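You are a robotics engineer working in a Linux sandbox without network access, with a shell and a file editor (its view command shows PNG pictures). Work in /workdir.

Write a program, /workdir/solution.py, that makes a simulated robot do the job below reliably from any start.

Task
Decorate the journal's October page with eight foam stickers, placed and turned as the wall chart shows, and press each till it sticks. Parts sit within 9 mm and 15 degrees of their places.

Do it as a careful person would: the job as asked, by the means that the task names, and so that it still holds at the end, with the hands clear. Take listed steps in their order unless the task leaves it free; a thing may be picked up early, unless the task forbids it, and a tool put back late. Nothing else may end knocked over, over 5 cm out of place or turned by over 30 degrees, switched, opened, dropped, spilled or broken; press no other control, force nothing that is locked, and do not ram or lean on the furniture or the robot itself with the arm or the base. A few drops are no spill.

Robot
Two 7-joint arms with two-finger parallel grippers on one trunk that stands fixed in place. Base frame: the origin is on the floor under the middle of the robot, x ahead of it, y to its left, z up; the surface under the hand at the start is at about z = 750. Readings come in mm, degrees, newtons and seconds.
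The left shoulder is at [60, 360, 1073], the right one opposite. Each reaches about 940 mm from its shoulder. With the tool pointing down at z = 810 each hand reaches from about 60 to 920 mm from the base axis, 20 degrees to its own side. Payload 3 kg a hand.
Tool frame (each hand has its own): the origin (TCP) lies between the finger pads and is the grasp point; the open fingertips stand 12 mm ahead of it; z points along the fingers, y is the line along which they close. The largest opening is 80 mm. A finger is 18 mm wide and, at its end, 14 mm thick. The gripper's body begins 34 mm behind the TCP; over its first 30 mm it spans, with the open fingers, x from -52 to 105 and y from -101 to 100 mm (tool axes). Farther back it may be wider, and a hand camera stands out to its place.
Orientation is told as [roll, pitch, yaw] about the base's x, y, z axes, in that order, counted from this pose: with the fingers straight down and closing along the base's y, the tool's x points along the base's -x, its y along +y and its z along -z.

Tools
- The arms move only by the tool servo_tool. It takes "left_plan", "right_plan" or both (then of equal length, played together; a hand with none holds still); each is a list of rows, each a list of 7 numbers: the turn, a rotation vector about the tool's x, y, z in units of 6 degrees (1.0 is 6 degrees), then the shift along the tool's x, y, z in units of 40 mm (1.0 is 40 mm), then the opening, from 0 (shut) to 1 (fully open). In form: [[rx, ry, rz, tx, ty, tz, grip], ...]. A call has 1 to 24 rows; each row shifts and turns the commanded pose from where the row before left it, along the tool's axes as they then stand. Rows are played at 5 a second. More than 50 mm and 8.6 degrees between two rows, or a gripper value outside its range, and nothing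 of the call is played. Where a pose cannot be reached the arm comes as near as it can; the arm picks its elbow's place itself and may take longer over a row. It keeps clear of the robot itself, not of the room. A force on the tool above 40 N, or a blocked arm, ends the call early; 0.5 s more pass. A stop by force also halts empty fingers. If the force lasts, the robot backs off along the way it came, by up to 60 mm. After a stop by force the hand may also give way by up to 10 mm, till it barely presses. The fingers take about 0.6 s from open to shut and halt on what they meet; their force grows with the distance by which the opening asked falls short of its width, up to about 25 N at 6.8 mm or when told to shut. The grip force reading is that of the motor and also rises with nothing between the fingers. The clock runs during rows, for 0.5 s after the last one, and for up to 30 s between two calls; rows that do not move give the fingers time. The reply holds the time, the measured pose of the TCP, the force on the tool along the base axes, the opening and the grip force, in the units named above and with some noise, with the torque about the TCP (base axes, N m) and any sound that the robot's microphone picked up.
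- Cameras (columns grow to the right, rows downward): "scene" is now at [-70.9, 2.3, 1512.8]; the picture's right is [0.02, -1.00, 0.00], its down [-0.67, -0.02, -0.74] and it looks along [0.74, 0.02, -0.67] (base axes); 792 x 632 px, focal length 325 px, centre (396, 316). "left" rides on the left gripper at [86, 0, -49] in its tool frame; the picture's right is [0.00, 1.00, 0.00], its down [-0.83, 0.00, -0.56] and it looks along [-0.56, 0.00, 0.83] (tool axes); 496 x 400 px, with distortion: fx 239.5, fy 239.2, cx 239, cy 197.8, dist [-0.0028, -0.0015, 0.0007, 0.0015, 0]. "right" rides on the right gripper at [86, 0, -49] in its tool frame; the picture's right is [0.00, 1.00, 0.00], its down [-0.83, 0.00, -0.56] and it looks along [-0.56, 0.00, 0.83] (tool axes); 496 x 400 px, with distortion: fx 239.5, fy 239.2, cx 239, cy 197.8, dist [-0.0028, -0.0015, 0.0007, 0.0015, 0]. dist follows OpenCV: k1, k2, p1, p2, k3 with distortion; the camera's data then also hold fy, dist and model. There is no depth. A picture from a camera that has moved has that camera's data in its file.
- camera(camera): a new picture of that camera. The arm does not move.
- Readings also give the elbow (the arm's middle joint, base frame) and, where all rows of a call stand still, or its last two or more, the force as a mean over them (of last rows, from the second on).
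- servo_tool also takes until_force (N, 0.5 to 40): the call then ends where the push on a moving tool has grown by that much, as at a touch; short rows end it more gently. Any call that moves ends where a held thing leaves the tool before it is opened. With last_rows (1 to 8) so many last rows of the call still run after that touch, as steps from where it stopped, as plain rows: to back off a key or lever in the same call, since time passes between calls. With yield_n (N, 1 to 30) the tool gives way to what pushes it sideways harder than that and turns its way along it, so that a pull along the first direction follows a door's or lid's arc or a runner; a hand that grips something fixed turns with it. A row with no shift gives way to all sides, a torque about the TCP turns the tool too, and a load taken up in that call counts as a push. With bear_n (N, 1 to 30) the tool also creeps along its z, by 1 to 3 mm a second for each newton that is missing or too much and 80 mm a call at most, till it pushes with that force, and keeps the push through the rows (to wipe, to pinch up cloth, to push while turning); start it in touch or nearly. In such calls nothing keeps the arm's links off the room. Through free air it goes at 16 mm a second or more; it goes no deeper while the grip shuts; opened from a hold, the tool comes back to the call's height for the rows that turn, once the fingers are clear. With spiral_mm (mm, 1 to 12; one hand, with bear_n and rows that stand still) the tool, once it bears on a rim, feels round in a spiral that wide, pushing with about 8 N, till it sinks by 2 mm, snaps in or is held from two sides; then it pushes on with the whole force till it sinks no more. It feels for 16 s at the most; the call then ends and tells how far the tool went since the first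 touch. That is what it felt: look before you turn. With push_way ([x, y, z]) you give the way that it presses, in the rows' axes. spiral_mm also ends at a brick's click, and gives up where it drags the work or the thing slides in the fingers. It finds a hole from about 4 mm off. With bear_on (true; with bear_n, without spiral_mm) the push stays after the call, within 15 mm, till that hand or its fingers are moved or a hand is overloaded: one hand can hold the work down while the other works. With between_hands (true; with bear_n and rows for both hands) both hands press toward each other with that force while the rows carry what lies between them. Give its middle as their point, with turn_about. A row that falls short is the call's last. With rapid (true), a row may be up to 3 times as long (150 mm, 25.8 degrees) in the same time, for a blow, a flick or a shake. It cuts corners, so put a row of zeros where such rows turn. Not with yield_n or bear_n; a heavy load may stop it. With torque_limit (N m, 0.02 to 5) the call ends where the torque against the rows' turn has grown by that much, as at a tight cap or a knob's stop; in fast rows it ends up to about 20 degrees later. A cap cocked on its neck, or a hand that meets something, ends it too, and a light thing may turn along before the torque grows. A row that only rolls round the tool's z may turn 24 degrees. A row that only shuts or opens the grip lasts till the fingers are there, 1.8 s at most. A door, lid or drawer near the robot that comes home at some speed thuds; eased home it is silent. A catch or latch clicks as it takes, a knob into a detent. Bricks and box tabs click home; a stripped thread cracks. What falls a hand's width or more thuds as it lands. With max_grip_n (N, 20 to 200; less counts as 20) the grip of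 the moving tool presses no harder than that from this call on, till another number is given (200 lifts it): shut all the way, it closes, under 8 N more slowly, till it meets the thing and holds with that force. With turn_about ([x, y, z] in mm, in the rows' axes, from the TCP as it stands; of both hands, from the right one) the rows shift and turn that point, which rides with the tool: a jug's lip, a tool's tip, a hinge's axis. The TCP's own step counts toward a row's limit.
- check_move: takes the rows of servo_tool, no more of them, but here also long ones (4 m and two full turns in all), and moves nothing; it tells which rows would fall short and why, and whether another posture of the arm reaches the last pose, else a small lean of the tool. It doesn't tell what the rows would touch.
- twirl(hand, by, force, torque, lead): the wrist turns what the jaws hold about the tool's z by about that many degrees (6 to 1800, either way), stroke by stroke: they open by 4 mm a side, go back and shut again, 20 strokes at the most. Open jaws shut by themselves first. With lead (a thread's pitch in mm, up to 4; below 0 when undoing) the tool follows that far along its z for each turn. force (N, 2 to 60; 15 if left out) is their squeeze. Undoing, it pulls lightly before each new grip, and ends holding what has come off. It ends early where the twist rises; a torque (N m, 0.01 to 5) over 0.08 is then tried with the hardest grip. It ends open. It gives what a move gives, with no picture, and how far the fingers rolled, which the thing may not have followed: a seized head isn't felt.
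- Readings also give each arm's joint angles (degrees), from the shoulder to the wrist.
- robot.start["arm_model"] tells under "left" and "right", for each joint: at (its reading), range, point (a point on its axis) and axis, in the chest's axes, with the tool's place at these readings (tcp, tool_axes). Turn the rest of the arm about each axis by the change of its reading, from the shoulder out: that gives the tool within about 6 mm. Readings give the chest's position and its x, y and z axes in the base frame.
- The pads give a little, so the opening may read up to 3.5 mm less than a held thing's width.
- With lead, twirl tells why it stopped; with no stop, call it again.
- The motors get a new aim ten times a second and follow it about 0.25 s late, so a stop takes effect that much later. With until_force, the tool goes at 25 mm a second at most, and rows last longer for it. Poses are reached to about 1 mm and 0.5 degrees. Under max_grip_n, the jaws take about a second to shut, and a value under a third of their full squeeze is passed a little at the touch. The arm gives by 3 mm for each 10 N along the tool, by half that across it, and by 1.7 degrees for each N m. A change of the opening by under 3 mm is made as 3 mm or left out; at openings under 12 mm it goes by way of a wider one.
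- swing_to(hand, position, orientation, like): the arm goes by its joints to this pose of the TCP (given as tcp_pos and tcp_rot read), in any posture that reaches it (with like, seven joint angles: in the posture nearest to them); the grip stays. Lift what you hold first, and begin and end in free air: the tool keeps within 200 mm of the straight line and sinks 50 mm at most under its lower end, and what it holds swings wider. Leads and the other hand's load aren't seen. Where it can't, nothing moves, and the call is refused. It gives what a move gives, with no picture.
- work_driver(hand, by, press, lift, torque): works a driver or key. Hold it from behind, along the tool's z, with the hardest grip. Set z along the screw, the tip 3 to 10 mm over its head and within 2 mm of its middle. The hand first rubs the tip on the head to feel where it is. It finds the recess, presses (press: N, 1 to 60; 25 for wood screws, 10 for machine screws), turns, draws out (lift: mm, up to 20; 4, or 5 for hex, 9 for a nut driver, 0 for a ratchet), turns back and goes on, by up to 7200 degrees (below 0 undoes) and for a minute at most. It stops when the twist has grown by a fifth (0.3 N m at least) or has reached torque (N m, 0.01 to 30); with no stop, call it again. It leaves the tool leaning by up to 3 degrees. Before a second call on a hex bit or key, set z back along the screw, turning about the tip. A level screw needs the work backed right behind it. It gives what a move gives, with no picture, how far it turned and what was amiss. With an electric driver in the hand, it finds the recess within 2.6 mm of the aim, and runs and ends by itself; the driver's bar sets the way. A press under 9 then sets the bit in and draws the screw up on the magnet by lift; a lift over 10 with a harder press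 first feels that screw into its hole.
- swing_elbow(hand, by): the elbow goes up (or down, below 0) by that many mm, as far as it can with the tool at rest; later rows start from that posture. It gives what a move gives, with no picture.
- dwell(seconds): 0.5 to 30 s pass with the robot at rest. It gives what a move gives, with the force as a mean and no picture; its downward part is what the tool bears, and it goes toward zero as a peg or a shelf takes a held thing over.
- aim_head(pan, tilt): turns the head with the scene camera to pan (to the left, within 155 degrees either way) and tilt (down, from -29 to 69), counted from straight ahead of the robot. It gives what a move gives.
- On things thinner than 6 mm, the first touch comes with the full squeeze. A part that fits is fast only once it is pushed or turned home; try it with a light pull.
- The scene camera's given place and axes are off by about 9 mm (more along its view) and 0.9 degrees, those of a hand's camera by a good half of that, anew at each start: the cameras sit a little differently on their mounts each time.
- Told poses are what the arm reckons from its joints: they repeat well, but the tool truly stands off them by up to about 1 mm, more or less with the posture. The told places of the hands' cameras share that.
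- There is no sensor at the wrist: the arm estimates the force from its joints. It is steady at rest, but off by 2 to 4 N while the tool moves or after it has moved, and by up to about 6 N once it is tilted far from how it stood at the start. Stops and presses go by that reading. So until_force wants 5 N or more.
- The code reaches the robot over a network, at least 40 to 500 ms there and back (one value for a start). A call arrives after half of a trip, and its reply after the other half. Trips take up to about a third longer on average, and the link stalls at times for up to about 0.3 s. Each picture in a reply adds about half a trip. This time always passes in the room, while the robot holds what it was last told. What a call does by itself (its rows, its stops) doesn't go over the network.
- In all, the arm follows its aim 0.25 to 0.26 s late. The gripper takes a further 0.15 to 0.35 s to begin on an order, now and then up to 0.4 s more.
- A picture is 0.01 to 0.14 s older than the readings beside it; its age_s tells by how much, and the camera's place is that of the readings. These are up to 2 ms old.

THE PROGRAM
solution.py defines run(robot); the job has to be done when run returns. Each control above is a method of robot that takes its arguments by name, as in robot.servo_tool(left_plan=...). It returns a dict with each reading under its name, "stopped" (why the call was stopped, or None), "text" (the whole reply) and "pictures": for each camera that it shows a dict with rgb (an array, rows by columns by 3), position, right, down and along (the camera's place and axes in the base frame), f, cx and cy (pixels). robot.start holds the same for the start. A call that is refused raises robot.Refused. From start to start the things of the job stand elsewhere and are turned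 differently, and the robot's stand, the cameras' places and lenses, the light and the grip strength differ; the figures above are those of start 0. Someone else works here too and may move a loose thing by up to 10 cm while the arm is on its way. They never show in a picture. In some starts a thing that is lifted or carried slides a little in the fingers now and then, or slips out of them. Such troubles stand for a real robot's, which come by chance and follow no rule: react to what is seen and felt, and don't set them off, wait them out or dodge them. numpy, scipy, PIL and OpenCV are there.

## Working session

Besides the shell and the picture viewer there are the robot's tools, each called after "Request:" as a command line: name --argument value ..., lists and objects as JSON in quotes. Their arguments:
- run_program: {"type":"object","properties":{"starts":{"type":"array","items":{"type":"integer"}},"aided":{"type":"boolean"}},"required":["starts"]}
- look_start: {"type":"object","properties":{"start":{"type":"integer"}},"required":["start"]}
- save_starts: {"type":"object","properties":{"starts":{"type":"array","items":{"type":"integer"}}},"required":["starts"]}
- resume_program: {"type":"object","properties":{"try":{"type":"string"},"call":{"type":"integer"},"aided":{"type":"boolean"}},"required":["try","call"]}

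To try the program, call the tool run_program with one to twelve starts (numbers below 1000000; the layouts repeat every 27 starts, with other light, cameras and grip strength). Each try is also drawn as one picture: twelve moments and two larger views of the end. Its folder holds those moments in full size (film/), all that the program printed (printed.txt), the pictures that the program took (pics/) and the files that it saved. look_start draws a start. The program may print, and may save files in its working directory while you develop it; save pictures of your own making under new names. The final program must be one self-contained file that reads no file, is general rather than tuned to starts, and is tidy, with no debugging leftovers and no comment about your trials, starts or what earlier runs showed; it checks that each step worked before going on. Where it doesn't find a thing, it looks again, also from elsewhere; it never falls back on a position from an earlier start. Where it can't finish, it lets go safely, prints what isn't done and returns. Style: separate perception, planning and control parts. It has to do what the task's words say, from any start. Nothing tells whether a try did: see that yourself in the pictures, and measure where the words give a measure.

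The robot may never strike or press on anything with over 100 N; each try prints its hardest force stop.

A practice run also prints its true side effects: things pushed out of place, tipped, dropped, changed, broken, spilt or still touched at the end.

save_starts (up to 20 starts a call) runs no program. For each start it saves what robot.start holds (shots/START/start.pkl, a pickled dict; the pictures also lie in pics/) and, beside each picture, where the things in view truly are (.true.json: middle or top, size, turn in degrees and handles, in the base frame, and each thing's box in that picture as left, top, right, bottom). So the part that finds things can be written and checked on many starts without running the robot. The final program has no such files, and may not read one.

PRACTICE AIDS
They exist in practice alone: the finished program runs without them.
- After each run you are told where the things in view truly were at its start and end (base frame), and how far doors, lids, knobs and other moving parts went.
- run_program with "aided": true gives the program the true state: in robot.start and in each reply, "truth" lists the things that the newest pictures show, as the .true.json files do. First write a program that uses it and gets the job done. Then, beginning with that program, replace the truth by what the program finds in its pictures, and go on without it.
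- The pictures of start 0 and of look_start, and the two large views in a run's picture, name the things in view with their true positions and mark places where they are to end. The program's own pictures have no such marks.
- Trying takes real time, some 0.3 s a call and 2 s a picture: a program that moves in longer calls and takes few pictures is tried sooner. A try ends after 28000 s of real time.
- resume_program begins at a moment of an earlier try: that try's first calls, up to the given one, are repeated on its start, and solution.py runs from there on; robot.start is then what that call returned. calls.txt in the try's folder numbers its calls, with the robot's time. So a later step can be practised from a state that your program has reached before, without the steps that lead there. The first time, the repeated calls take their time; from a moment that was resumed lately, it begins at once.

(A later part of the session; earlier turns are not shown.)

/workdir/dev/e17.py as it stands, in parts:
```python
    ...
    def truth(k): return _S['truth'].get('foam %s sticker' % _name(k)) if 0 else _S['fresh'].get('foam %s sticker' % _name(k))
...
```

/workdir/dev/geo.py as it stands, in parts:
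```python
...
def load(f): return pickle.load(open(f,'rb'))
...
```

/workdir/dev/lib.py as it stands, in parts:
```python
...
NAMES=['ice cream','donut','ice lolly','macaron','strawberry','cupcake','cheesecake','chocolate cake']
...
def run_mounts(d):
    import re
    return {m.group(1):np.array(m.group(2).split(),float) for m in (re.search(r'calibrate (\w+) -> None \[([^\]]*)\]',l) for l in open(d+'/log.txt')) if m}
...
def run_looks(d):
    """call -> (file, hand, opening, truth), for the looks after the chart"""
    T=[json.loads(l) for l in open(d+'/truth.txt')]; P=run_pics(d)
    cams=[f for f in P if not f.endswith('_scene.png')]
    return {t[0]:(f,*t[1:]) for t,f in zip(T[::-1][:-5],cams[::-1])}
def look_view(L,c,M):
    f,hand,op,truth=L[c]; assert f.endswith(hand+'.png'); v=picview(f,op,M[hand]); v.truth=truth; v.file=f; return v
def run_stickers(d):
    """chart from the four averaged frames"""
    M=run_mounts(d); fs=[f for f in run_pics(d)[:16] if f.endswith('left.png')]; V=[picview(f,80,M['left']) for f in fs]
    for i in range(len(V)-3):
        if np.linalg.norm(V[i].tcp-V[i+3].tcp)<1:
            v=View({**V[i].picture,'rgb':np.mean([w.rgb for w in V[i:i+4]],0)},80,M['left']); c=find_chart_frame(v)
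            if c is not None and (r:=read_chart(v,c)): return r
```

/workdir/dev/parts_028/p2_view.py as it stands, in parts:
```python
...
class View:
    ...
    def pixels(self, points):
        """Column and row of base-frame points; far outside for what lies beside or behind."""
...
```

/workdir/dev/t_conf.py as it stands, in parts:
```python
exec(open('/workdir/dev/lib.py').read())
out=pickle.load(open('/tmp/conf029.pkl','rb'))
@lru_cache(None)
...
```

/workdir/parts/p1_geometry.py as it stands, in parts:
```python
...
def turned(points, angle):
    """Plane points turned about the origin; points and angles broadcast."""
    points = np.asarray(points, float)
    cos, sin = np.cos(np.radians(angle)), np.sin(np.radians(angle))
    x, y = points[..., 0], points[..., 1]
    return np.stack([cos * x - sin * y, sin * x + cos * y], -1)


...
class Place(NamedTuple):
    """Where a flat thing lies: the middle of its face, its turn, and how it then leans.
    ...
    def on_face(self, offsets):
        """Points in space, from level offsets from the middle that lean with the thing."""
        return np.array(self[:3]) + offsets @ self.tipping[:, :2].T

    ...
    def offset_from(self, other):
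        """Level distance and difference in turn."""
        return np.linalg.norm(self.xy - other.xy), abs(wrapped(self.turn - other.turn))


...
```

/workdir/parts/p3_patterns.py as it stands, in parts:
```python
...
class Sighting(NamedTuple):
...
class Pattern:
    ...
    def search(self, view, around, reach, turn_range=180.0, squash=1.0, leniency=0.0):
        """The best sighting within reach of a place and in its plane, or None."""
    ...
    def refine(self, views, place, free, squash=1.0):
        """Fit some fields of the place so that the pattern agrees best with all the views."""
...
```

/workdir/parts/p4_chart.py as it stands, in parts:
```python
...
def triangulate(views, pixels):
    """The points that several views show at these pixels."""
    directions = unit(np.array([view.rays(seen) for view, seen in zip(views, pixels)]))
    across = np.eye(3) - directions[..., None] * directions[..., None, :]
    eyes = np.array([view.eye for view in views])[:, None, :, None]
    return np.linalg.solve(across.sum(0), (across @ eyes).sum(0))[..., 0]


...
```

View /workdir/view/m.png

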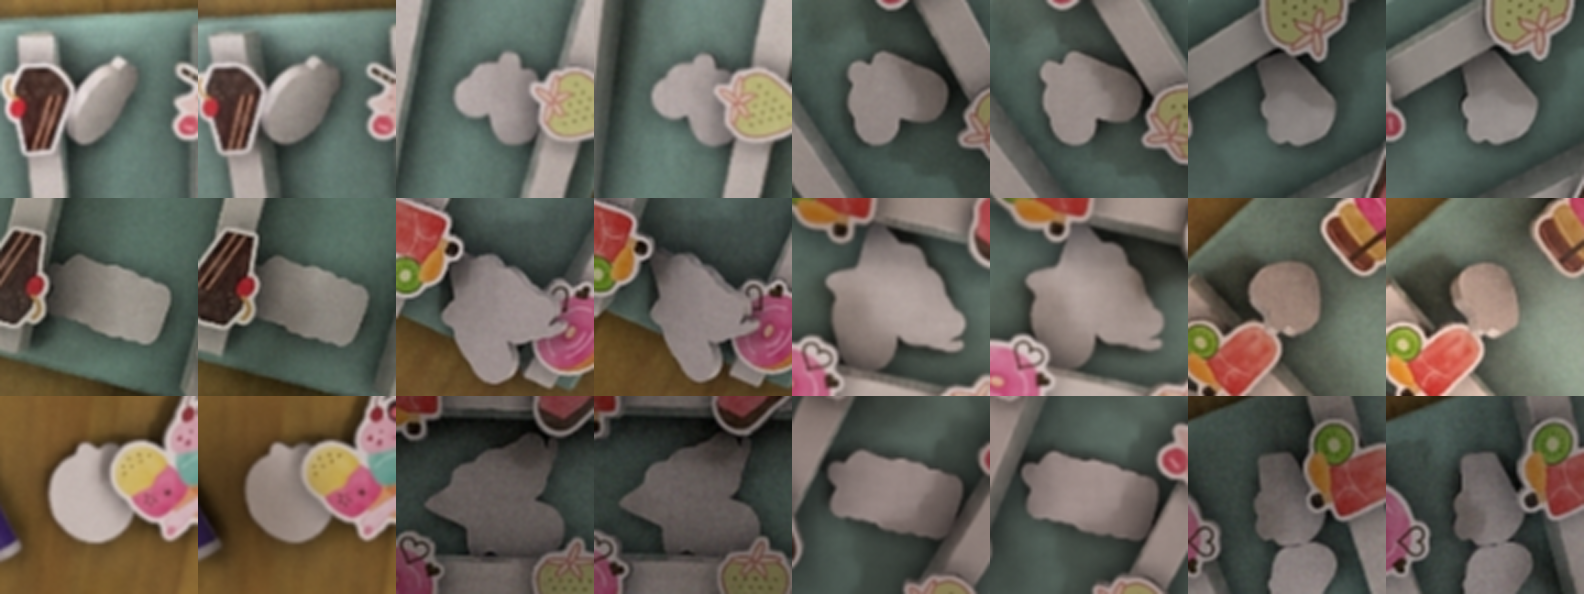

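```bash
cd /workdir && cat > dev/flips.py <<'EOF'
import sys,re,glob,json
from collections import defaultdict
R=defaultdict(list)
for run in sys.argv[1:]:
  for d in sorted(glob.glob('/workdir/runs/%s_*'%run)):
    if not glob.glob(d+'/truth.txt'): continue
    T=[json.loads(l) for l in open(d+'/truth.txt')]
    for l in open(d+'/log.txt'):
        if m:=re.search(r'topple (\w+) ([a-z ]+) <.* yaw(\S+) t(\S+) d',l): name,yaw,tilt=m[2],m[3],int(m[4])
        if 'let_go_moving' in l and '!!' not in l:
            c=int(l.split()[1][1:]); n='foam %s sticker'%name
            t=next((t[3][n] for t in T if t[0]>c and n in t[3]),None)
            R[name[:6],tilt].append('?' if not t else 'U' if t[2]<45 else 'd' if t[2]>135 else 'E')
for k in sorted(R): print(k,''.join(R[k]),end='; ')
EOF
python3 dev/flips.py 025 027 028 029; echo; cat > dev/picks.py <<'EOF'
import sys,re,glob,json
from collections import defaultdict
R=defaultdict(list)
for run in sys.argv[1:]:
  for d in sorted(glob.glob('/workdir/runs/%s_*'%run)):
    cur=None
    for l in open(d+'/log.txt'):
        if m:=re.search(r'locate ([a-z ]+) -> \((\S+) (\S+) (\S+) \S+( lean)?',l): z=float(m[4]); lean=bool(m[5])
        if m:=re.search(r' pick (left|right) ([a-z ]+) <.* yaw(\S+) t(\S+) d(\S+)',l):
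            where='lean' if lean else 'rail' if 781<z<783 else 'page' if abs(z-761)<0.1 else 'table' if z<756 else 'floor' if z<770 else 'top'
            cur=R[where,'deep' if float(m[5]) else 'flat',abs(int(m[4]))]; cur.append('.'); info=(d[-4:],m[2][:6],l.split()[0],m[1][0],m[3],m[4],m[5])
        if cur and '!! pick' in l:
            cur[-1]='L' if 'been seen' in l else 'D' if 'came down' in l else 'N' if 'get hold' in l else 'X'
            if where=='rail': print('rail fail',cur[-1],info)
        elif cur and '!! transfer' in l and 'slipped' in l or cur and '!! transfer' in l and 'left the tool' in l: cur[-1]='s'
for k in sorted(R): print(k,''.join(R[k]))
EOF
python3 dev/picks.py 029
```

```text
('cheese', -20) U??; ('cheese', -14) U???; ('cheese', -8) d???UU; ('cheese', 0) d?U; ('chocol', -14) d?; ('chocol', -8) d; ('chocol', 0) U; ('cupcak', -20) U; ('cupcak', -14) dEUUU; ('cupcak', -8) ddUU; ('cupcak', 0) Ud; ('donut', -20) dU; ('donut', -14) d; ('donut', -8) UU?d; ('donut', 0) ?U; ('ice cr', -14) ?; ('ice cr', -8) EE; ('ice cr', 0) ?EE; ('ice lo', -14) UE; ('ice lo', -8) dU; ('ice lo', 0) EU; ('macaro', -20) U?d; ('macaro', -14) U?U; ('macaro', -8) U?d; ('macaro', 0) d?dU; ('strawb', -25) d; ('strawb', -20) ?; ('strawb', -14) d?; ('strawb', -8) dUU?; ('strawb', 0) UU; 
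rail fail N ('1128', 'cheese', '350.5', 'r', '300', '25', '0.0')
('floor', 'flat', 0) .LLLLLLDD.LLLLDLLLDLD.DLD..DLDDDD
('floor', 'flat', 8) L.LL.LLDLDDDDDDDDDDNNNLLL.Ds
('floor', 'flat', 14) LL
('floor', 'flat', 20) DDDDDDDD
('floor', 'flat', 25) DDDsD
('lean', 'flat', 0) LLLLLLLLLL.D.LLLDDLLLDLDDDDDLLLLDDDLLLLLL
('lean', 'flat', 8) LLL..LLDLDLLLL.
('lean', 'flat', 14) .NL.L
('lean', 'flat', 20) .LL
('lean', 'flat', 25) LND
('page', 'flat', 0) .....s..s.......
('page', 'flat', 8) ....s..
('page', 'flat', 14) .
('rail', 'deep', 0) ........................
('rail', 'deep', 8) ............
('rail', 'deep', 14) .......
('rail', 'deep', 20) ....s......
('rail', 'deep', 25) ...
('rail', 'deep', 32) ..
('rail', 'deep', 40) ..
('rail', 'flat', 0) s....
('rail', 'flat', 8) ..
('rail', 'flat', 14) .
('rail', 'flat', 25) N
('table', 'flat', 0) ..D..LL
('table', 'flat', 8) L...
('table', 'flat', 14) .
('table', 'flat', 25) .
('table', 'flat', 40) N
```

```bash
cd /workdir && cat > dev/t_last.py <<'EOF'
exec(open('/workdir/dev/lib.py').read())
import re
ims=[]
for d in sorted(glob.glob('/workdir/runs/%s_*'%sys.argv[1])):
    L=run_looks(d); M=run_mounts(d); st=None; seen=set()
    for l in open(d+'/log.txt'):
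        if m:=re.search(r'confirm (\w+) .* -> \(',l): layer=m[1]
        if m:=re.search(r'locate ([a-z ]+) -> \((.*?)\)',l): name=m[1]; place=Place(*[float(x) for x in m[2].replace('lean','').split()])
        if '!! last_look' in l:
            c=int(l.split()[1][1:]); key=(name,round(place.x/8),round(place.y/8),bool(place.lean))
            if key in seen: continue
            seen.add(key); st=st or run_stickers(d)[0]; k=st[NAMES.index(name)]; v=look_view(L,c,M)
            t=v.truth.get('foam %s sticker'%name); pat=(k.back if layer=='relief' else k.face).pattern
            s=pat.search(v,place,12,30,leniency=0.6)
            print(len(ims),d[-4:],name[:6],layer,np.array(place).round(0),'true',t,'->',s and (round(s.score,2),np.round(s.place.offset_from(place))))
            q=v.pixels(np.array(place[:3])); im=np.uint8(v.rgb[...,::-1]).copy()
            cv2.polylines(im,[np.int32(v.pixels(place.on_face(turned((k.back if layer=='relief' else k.face).outline,place.turn))))],True,(0,255,255),1)
            im=cv2.getRectSubPix(im,(170,150),tuple(map(float,q))); cv2.putText(im,str(len(ims)),(3,14),0,.5,(0,255,255)); ims.append(im)
while len(ims)%8: ims.append(ims[0]*0)
cv2.imwrite('view/m.png',cv2.resize(np.vstack([np.hstack(ims[i:i+8]) for i in range(0,len(ims),8)]),None,fx=1.15,fy=1.15))
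EOF
python3 dev/t_last.py 029
```

```text
0 1107 ice lo tint [757.  -5. 762.  10.   0.   0.] true [[757.0, -5.0, 762.0], -99.0, 0] -> (0.7, array([2., 3.]))
1 1107 ice lo tint [755.  -5. 762.  10.   0.   0.] true [[757.0, -5.0, 762.0], -99.0, 0] -> (0.69, array([3., 2.]))
2 1107 donut relief [ 757.  -96.  762. -111.    0.    0.] true [[756.0, -99.0, 762.0], -48.0, 180] -> (0.76, array([ 1., 27.]))
3 1107 donut relief [ 754.  -98.  765. -136.    6.  -48.] true [[756.0, -99.0, 762.0], -48.0, 180] -> (0.42, array([ 3., 29.]))
4 1107 donut relief [ 756.  -98.  762. -139.    0.    0.] true [[756.0, -99.0, 762.0], -48.0, 180] -> (0.57, array([2., 0.]))
5 1107 donut relief [ 757.  -96.  761. -139.   11.   27.] true [[756.0, -99.0, 762.0], -48.0, 180] -> (0.34, array([ 4., 12.]))
6 1112 strawb tint [ 776. -102.  762.    0.    0.    0.] true None -> (0.74, array([ 5., 29.]))
7 1112 chocol relief [ 785. -174.  762.  127.    0.    0.] true None -> (0.27, array([11.,  7.]))
8 1112 chocol relief [ 798. -216.  768.  125.  -14.  -24.] true None -> (0.26, array([9., 1.]))
9 1116 ice cr relief [739. -74. 762. 139.   0.   0.] true None -> (0.53, array([2., 0.]))
10 1117 ice lo relief [722.   3. 762. 106.   0.   0.] true [[723.0, 3.0, 762.0], -145.0, 180] -> (0.5, array([3., 0.]))
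11 1117 ice lo relief [722.   2. 766. 106.  11. -20.] true [[723.0, 3.0, 762.0], -145.0, 180] -> (0.42, array([ 4., 14.]))
12 1119 ice cr tint [770. -23. 777.  14. -17.  45.] true [[767.0, -26.0, 778.0], -67.0, 48] -> (0.26, array([13., 17.]))
13 1119 macaro tint [496.  88. 754.  58.   0.   0.] true [[553.0, 74.0, 752.0], -31.0, 0] -> (0.43, array([12., 19.]))
14 1119 chocol relief [ 714.  -42.  767. -120.   25.    0.] true [[712.0, -41.0, 762.0], -11.0, 180] -> (0.35, array([ 4., 20.]))
15 1119 chocol relief [ 716.  -39.  758. -122.    0.  -40.] true [[712.0, -41.0, 762.0], -11.0, 180] -> (0.34, array([1., 5.]))
16 1119 cupcak relief [ 774.  -24.  762. -103.    0.    0.] true [[776.0, -24.0, 762.0], -33.0, 180] -> (0.32, array([ 5., 26.]))
17 1119 cupcak relief [ 776.  -22.  766. -104.    6.  -12.] true [[776.0, -24.0, 762.0], -33.0, 180] -> (0.31, array([5., 0.]))
18 1121 strawb relief [653.  46. 754. 112.   0.   0.] true None -> (0.31, array([10., 24.]))
19 1121 strawb relief [657. 144. 757. 146.  -9.  11.] true None -> (0.67, array([10.,  5.]))
20 1123 macaro relief [782. -97. 762. 173.   0.   0.] true [[779.0, -97.0, 762.0], -97.0, 180] -> (0.41, array([4., 0.]))
21 1123 macaro relief [782. -98. 762. 176.  -6. -20.] true [[779.0, -97.0, 762.0], -97.0, 180] -> (0.34, array([3., 1.]))
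22 1123 chocol tint [720.  29. 764.  18.  -5.   7.] true [[719.0, 31.0, 762.0], -93.0, 0] -> (0.84, array([ 4., 28.]))
23 1125 ice cr relief [755. -24. 773. 173. -13.  32.] true [[759.0, -28.0, 774.0], -101.0, 143] -> (0.5, array([12.,  1.]))
24 1125 ice cr relief [757. -26. 773. 173. -15.  28.] true [[759.0, -28.0, 774.0], -101.0, 143] -> (0.46, array([2., 1.]))
25 1125 cupcak tint [758. -46. 764. -78. -39. -19.] true [[758.0, -49.0, 774.0], -152.0, 64] -> None
26 1125 strawb relief [775. -59. 766.  10. -11. -20.] true [[776.0, -59.0, 766.0], 102.0, 180] -> (0.4, array([ 3., 13.]))
27 1128 ice cr relief [ 723.   19.  762. -146.    0.    0.] true [[725.0, 19.0, 762.0], -66.0, 180] -> (0.47, array([3., 0.]))
28 1128 cheese tint [681.  10. 773.  -6.   4. -58.] true [[684.0, 10.0, 772.0], -92.0, 58] -> (0.46, array([3., 8.]))
29 1128 strawb relief [ 779.   46.  773. -167.  -14.   43.] true [[779.0, 45.0, 773.0], -77.0, 127] -> (0.28, array([ 0., 33.]))
30 1128 macaro relief [730. -52. 762. -52.   0.   0.] true [[732.0, -53.0, 762.0], 38.0, 180] -> (0.5, array([4., 1.]))
31 1128 macaro relief [731. -52. 762. -52.  21. -34.] true [[732.0, -53.0, 762.0], 38.0, 180] -> (0.41, array([1., 1.]))
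32 1128 macaro relief [731. -52. 762. -52.  11. -41.] true [[732.0, -53.0, 762.0], 38.0, 180] -> (0.42, array([1., 1.]))
33 1128 macaro relief [732. -52. 762. -52.   0.   0.] true [[732.0, -53.0, 762.0], 38.0, 180] -> (0.49, array([2., 1.]))
34 1128 donut relief [ 517.   75.  754. -146.    0.    0.] true [[516.0, 76.0, 752.0], -56.0, 180] -> (0.53, array([1., 0.]))
35 1148 macaro relief [751. -12. 762.  16.   0.   0.] true [[752.0, -11.0, 762.0], 106.0, 180] -> (0.57, array([2., 1.]))
36 1148 chocol relief [757.  62. 764. 153.  -7.  13.] true [[759.0, 62.0, 762.0], -99.0, 180] -> (0.44, array([5., 7.]))
```

View /workdir/view/m.png

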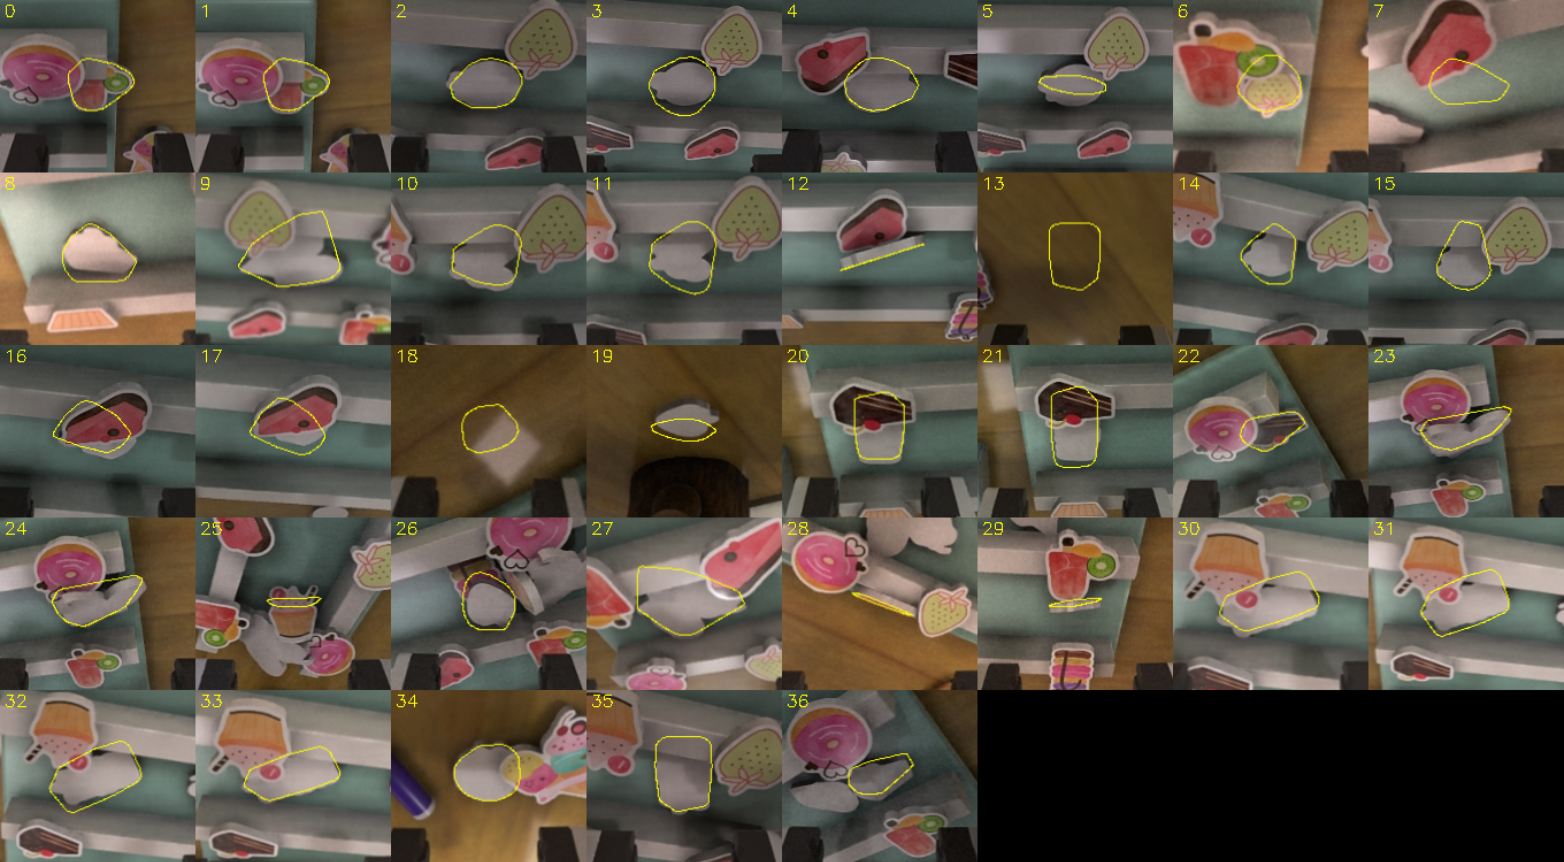

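```bash
cd /workdir && cat > dev/t_conf2.py <<'EOF'
exec(open('/workdir/dev/lib.py').read())
out=pickle.load(open('/tmp/conf029.pkl','rb'))
@lru_cache(None)
def ctx(d): return run_looks(d),run_mounts(d),run_stickers(d)[0]
def fit(pat,V,start,free):
    found=[pat.search(v,start,30,30,leniency=0.25) for v in V]
    if not all(found): return Sighting(start,0.)
    px=[[v.pixels(np.array(s.place[:3]))] for v,s in zip(V,found)]
    best=max(found,key=lambda s:s.score)
    return pat.refine(V,Place(*triangulate(V,px)[0],*best.place[3:]),free)
seen=Counter(); R=[]
for o in out:
    t=o['truth']
    if o['d'][-4:] in('1112','1116'): continue
    key=(o['d'],o['name'],o['near'],str(np.round(np.array(o['place'][:2])/8)),len(o['place']))
    seen[key]+=1
    if seen[key]>1: continue
    L,M,st=ctx(o['d']); k=st[NAMES.index(o['name'])]; V=[look_view(L,c,M) for c in o['calls']]; place=Place(*o['place'])
    pat=k.back.pattern if o['layer']=='relief' else k.face.pattern
    A=fit(pat,V,Place(*place[:4]),Place._fields[:4]); A2=pat.refine(V,A.place,Place._fields)
    B=fit(pat,V,place,Place._fields) if place.lean else A2
    R.append((o,A,A2,B))
pickle.dump([(o,*[(tuple(s.place),s.score) for s in r]) for o,*r in R],open('/tmp/conf2.pkl','wb'))
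EOF
time python3 dev/t_conf2.py; cat > dev/t_conf3.py <<'EOF'
import pickle,numpy as np
R=pickle.load(open('/tmp/conf2.pkl','rb'))
def s(f): return '%.2f/%2.0f/z%.0f'%(f[1],np.hypot(*f[0][4:]),f[0][2])
for layer in ('relief','tint'):
    print(layer,'false:',sorted([round(max(f[1] if 748<f[0][2]<818 else 0 for f in r),2) for o,*r in R if o['layer']==layer and not o['near']])[::-1])
    flat=[(o,*r) for o,*r in R if o['layer']==layer and o['near'] and min(o['truth'][2],180-o['truth'][2])<8]
    print(' flat level score',sorted(round(A[1],2) for o,A,A2,B in flat))
    print(' flat gain',sorted((round(max(A2[1],B[1])-A[1],3),round(np.hypot(*max(A2,B,key=lambda f:f[1])[0][4:]))) for o,A,A2,B in flat)[::-1][:12])
    print(' flat z err',np.round(np.percentile([A[0][2]-o['truth'][0][2]-2 for o,A,A2,B in flat],[0,10,50,90,100]),1))
    for o,A,A2,B in R:
        if o['layer']==layer and o['near'] and min(o['truth'][2],180-o['truth'][2])>=8: print('  ',o['d'][-4:],o['name'][:6],o['truth'][2],o['truth'][0][2],s(A),s(A2),s(B))
EOF
python3 dev/t_conf3.py
```

```text
relief false: [0.88, 0.88, 0.88, 0.74, 0.58, 0.56, 0.56, 0.55, 0.52, 0.49, 0.46, 0.31, 0.13, 0.03, 0]
 flat level score [0.16, 0.51, 0.51, 0.53, 0.61, 0.65, 0.65, 0.66, 0.67, 0.67, 0.67, 0.68, 0.68, 0.69, 0.71, 0.72, 0.72, 0.72, 0.73, 0.73, 0.74, 0.77, 0.83, 0.84, 0.85, 0.85, 0.86, 0.86, 0.87, 0.87, 0.87, 0.87, 0.87, 0.88, 0.88, 0.88, 0.88, 0.88, 0.89, 0.89, 0.9, 0.91, 0.92, 0.93, 0.94]
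 flat gain [(0.351, 54), (0.085, 14), (0.075, 20), (0.072, 18), (0.07, 31), (0.054, 18), (0.048, 18), (0.046, 16), (0.033, 5), (0.03, 15), (0.028, 13), (0.027, 16)]
 flat z err [-36.2  -7.6  -0.3   1.2   2. ]
   1110 ice cr 153 774.0 0.70/ 0/z771 0.86/24/z773 0.86/24/z773
   1110 donut 123 772.0 0.00/ 0/z770 0.07/23/z775 0.67/50/z772
   1125 ice cr 143 774.0 0.00/ 0/z768 0.61/31/z772 0.61/32/z772
   1125 ice cr 143 774.0 -0.00/ 0/z792 0.07/17/z792 0.68/32/z772
   1128 strawb 127 773.0 0.06/ 0/z843 0.08/ 7/z841 0.70/46/z776
   1128 strawb 127 773.0 0.00/ 0/z761 0.08/27/z762 0.61/41/z773
tint false: [0.76, 0.76, 0.75, 0.75, 0.71, 0.7, 0.68, 0.67, 0.66, 0.64, 0.59, 0.51, 0, 0]
 flat level score [0.93, 0.95, 0.96, 0.98, 0.98, 0.98, 0.98, 0.98, 0.98, 0.99, 0.99, 0.99, 0.99, 0.99, 0.99, 0.99, 0.99, 0.99, 0.99, 0.99, 0.99, 0.99, 0.99, 0.99, 0.99, 0.99, 0.99, 0.99, 0.99, 0.99, 0.99, 0.99, 1.0, 1.0, 1.0, 1.0]
 flat gain [(0.013, 11), (0.007, 13), (0.003, 7), (0.002, 5), (0.002, 3), (0.001, 6), (0.001, 5), (0.001, 4), (0.001, 4), (0.001, 3), (0.001, 2), (0.0, 3)]
 flat z err [-4.6 -1.8  0.3  2.1  2.7]
   1107 macaro 31 773.0 0.85/ 0/z748 0.91/30/z738 0.97/32/z773
   1117 cupcak 54 773.0 0.69/ 0/z769 0.84/54/z770 0.98/54/z774
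   1119 ice cr 46 778.0 0.71/ 0/z765 0.82/42/z773 1.00/46/z777
   1121 ice cr 46 778.0 0.75/ 0/z768 1.00/45/z778 1.00/45/z778
   1121 ice lo 12 764.0 0.99/ 0/z768 0.99/10/z768 0.99/10/z768
   1121 ice lo 9 764.0 0.99/ 0/z768 1.00/ 8/z768 1.00/ 8/z768
   1125 cupcak 64 774.0 0.67/ 0/z752 0.88/45/z767 0.88/45/z768
   1125 cupcak 64 774.0 0.67/ 0/z775 0.86/47/z772 0.98/64/z773
   1125 macaro 40 769.0 0.91/ 0/z765 0.93/23/z767 0.93/40/z774
   1125 macaro 40 769.0 0.93/ 0/z767 0.95/19/z768 0.98/38/z768
   1128 cheese 10 782.0 0.97/ 0/z787 0.99/10/z786 0.99/10/z786
   1128 cheese 56 773.0 0.66/ 0/z777 0.77/37/z782 0.99/57/z775
   1128 cheese 58 772.0 0.14/ 0/z845 0.29/22/z830 0.97/59/z776
   1128 cheese 58 772.0 0.57/ 0/z774 0.98/59/z775 0.98/59/z775
   1131 ice cr 36 775.0 0.84/ 0/z773 0.99/37/z778 0.99/37/z778
real	1m10.168s
user	1m39.496s
sys	0m0.535s
```

```bash
cd /workdir && cat > dev/flips2.py <<'EOF'
import sys,re,glob,json,numpy as np
for run in sys.argv[1:]:
  for d in sorted(glob.glob('/workdir/runs/%s_*'%run)):
    if not glob.glob(d+'/truth.txt'): continue
    T=[json.loads(l) for l in open(d+'/truth.txt')]
    for l in open(d+'/log.txt'):
        if m:=re.search(r'topple (\w+) ([a-z ]+) <.* yaw(\S+) t(\S+) d',l): name,yaw,tilt=m[2],m[3],int(m[4])
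        if m:=re.search(r'let_go_moving \[(.*?)\]',l):
            e=np.array(m[1].split(),float); c=int(l.split()[1][1:]); n='foam %s sticker'%name
            tt=next((t for t in T if t[0]>c and n in t[3]),None)
            if not tt: continue
            t=tt[3][n]
            h=np.array([np.cos(np.radians(e[3])),np.sin(np.radians(e[3]))]); r=np.array(t[0][:2])-e[:2]
            if 45<t[2]<135 or name=='ice cream': print(d[-13:],name[:6],yaw,tilt,'along %.0f across %.0f'%(175+r@h,r@[-h[1],h[0]]),t,'strokeyaw',e[3],'c',tt[0])
EOF
python3 dev/flips2.py 025 027 028 029; python3 - <<'EOF'
exec(open('/workdir/dev/lib.py').read())
ims=[]
for d in ('1110','1117','1123'):
    d='runs/029_start'+d; L=run_looks(d); M=run_mounts(d); n=0
    for c in sorted(L):
        t=L[c][3].get('foam ice cream sticker')
        if t and t[2]==90 and n<6:
            v=look_view(L,c,M); q=v.pixels(np.array(t[0])); n+=1
            ims.append(cv2.resize(cv2.getRectSubPix(np.uint8(v.rgb[...,::-1]),(130,130),tuple(map(float,q))),None,fx=2,fy=2))
    while len(ims)%6: ims.append(ims[0]*0)
cv2.imwrite('view/m.png',np.vstack([np.hstack(ims[i:i+6]) for i in range(0,len(ims),6)]))
EOF
```

```text
ns/027_start0 cupcak 288 -14 along 12 across -144 [[505.0, -5.0, 763.0], 61.0, 92] strokeyaw 109.9 c 259
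ns/027_start0 ice lo 120 0 along 54 across 78 [[364.0, 233.0, 761.0], -146.0, 91] strokeyaw -30.0 c 420
ns/027_start3 ice lo 234 -14 along 5 across 31 [[420.0, -93.0, 761.0], -13.0, 91] strokeyaw 117.0 c 83
029_start1110 ice cr 198 -8 along 65 across -105 [[520.0, -25.0, 765.0], 53.0, 90] strokeyaw 128.3 c 113
029_start1110 ice cr 264 0 along 29 across -76 [[520.0, -25.0, 765.0], 53.0, 90] strokeyaw 132.0 c 113
029_start1117 ice cr 192 0 along 18 across 77 [[523.0, 246.0, 773.0], -22.0, 90] strokeyaw -112.2 c 108
029_start1123 ice cr 120 -8 along 65 across 3 [[438.0, 62.0, 765.0], 51.0, 90] strokeyaw 140.5 c 90
```

View /workdir/view/m.png

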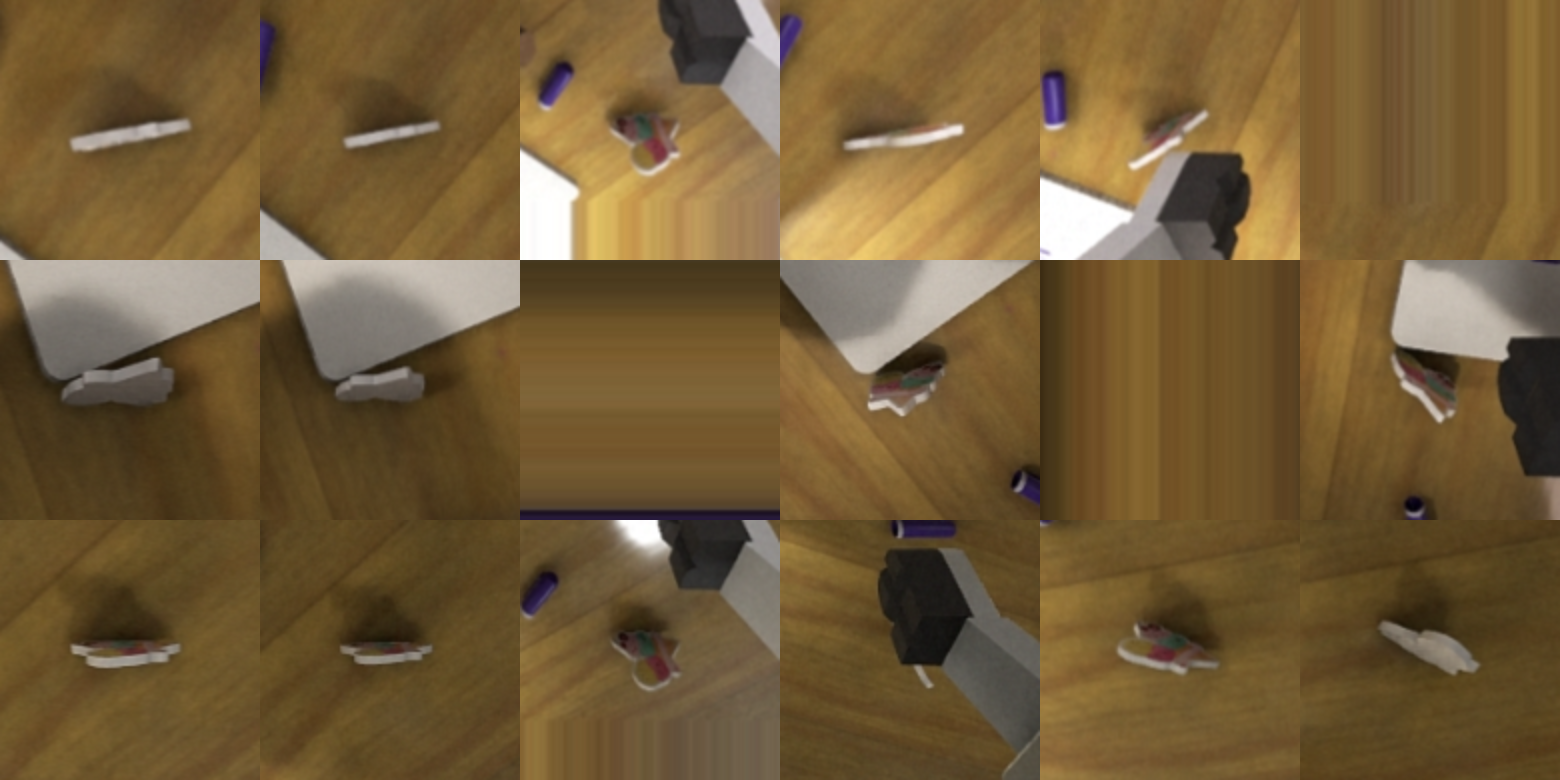

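```bash
cd /workdir && ls parts dev && wc -l parts/* && cat build.sh && cat parts/p0_head.py
```

```text
dev:
base.py
brief.py
crop.py
debug.py
e1.py
e10.py
e11.py
e12.py
e13.py
e14.py
e15.py
e16.py
e17.py
e18.py
e2.py
e3.py
e4.py
e5.py
e6.py
e7.py
e8.py
e9.py
ed.py
errlog.py
errs.py
fin.py
flips.py
flips2.py
geo.py
grips.py
knock.py
lib.py
lost.py
mkconf.py
mont.py
outl.pkl
parts_024
parts_025
parts_027
parts_028
picks.py
picof.py
pics_between.py
presslog.py
set.pkl
slips.py
sum.sh
t_alt.py
t_back.py
t_back2.py
t_cal.py
t_cal2.py
t_cal3.py
t_cal4.py
t_cal5.py
t_cal6.py
t_cal7.py
t_cal8.py
t_chart.py
t_chart0.py
t_close.py
t_conf.py
t_conf2.py
t_conf3.py
t_desk.py
t_draw.py
t_far.py
t_fit.py
t_gq.py
t_gripdraw.py
t_hover.py
t_l14.py
t_l14b.py
t_last.py
t_layer.py
t_lean.py
t_lolly.py
t_match.py
t_match2.py
t_out.py
t_outl2.py
t_outl3.py
t_outl4.py
t_outl5.py
t_pads.py
t_pens.py
t_plan.py
t_plan2.py
t_plan3.py
t_prof.py
t_route.py
t_set.py
t_shape.py
t_stereo.py
t_straw.py
t_stroke.py
t_tall.py

parts:
p0_head.py
p1_geometry.py
p2_view.py
p3_patterns.py
p4_chart.py
p5_desk.py
p6_planning.py
p7_control.py
p8_job.py
    56 parts/p0_head.py
   126 parts/p1_geometry.py
   157 parts/p2_view.py
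   102 parts/p3_patterns.py
   192 parts/p4_chart.py
   148 parts/p5_desk.py
   442 parts/p6_planning.py
   198 parts/p7_control.py
   687 parts/p8_job.py
  2108 total
#!/bin/bash
cd /workdir; cat parts/p*.py > solution.py
for f in "$@"; do cat dev/$f.py >> solution.py; done
python3 -m py_compile solution.py && wc -l solution.py
"""Decorate the journal's October page with foam stickers, as the wall chart shows.

The chart is read with a hand camera: it gives the look, outline and place of every sticker
and the lettering by which the page is recognised. Each sticker is then found, gripped by its
edges, laid on the page and measured there. When all lie right, each is pressed with a felt force.

Lengths are in mm, angles in degrees, forces in N; places are in the base frame unless said
otherwise. The parts of this file: geometry, perception, planning, control, and the job.
"""

from collections import Counter, defaultdict
from dataclasses import dataclass
from functools import cached_property, lru_cache
from itertools import chain, product
from typing import NamedTuple

import cv2
import numpy as np
from scipy import ndimage
from scipy.optimize import least_squares
from scipy.spatial import cKDTree
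from scipy.spatial.transform import Rotation

HANDS = ("left", "right")
STICKER_COUNT = 8

# The things of the job.
TABLE_Z = 750.0
PAGE_SIZE = np.array([210.0, 140.0])   # from bottom to top, and across
PAGE_Z = TABLE_Z + 7.0                 # face of the page
RAIL_Z = TABLE_Z + 28.0                # top of the rack's rails
RAIL_WIDTH = 12.0
RACK_FLOOR_Z = TABLE_Z + 7.5
RACK_HALF_SIZE = 86.0
THICKNESS = 4.0                        # of a sticker
BORDER = 1.5                           # white rim of a sticker around what is seen of its print

# The gripper, in tool axes.
FULL_OPENING = 80.0
TIP_REACH = 12.0                       # fingertips ahead of the TCP
FINGER_HALF_WIDTH = 9.0
FINGER_THICKNESS = 14.0
CAMERA_AT = np.array([86.0, 0.0, -49.2])
CAMERA_SLANT = 34.2                    # between the camera's view and the fingers


class Failure(Exception):
    """A step could not be done; the text says why."""


class OutOfReach(Failure):
    """An arm could not get to a pose, though it met nothing."""


class Impasse(Failure):
    """There is no use in trying the step again before something else has changed."""
```

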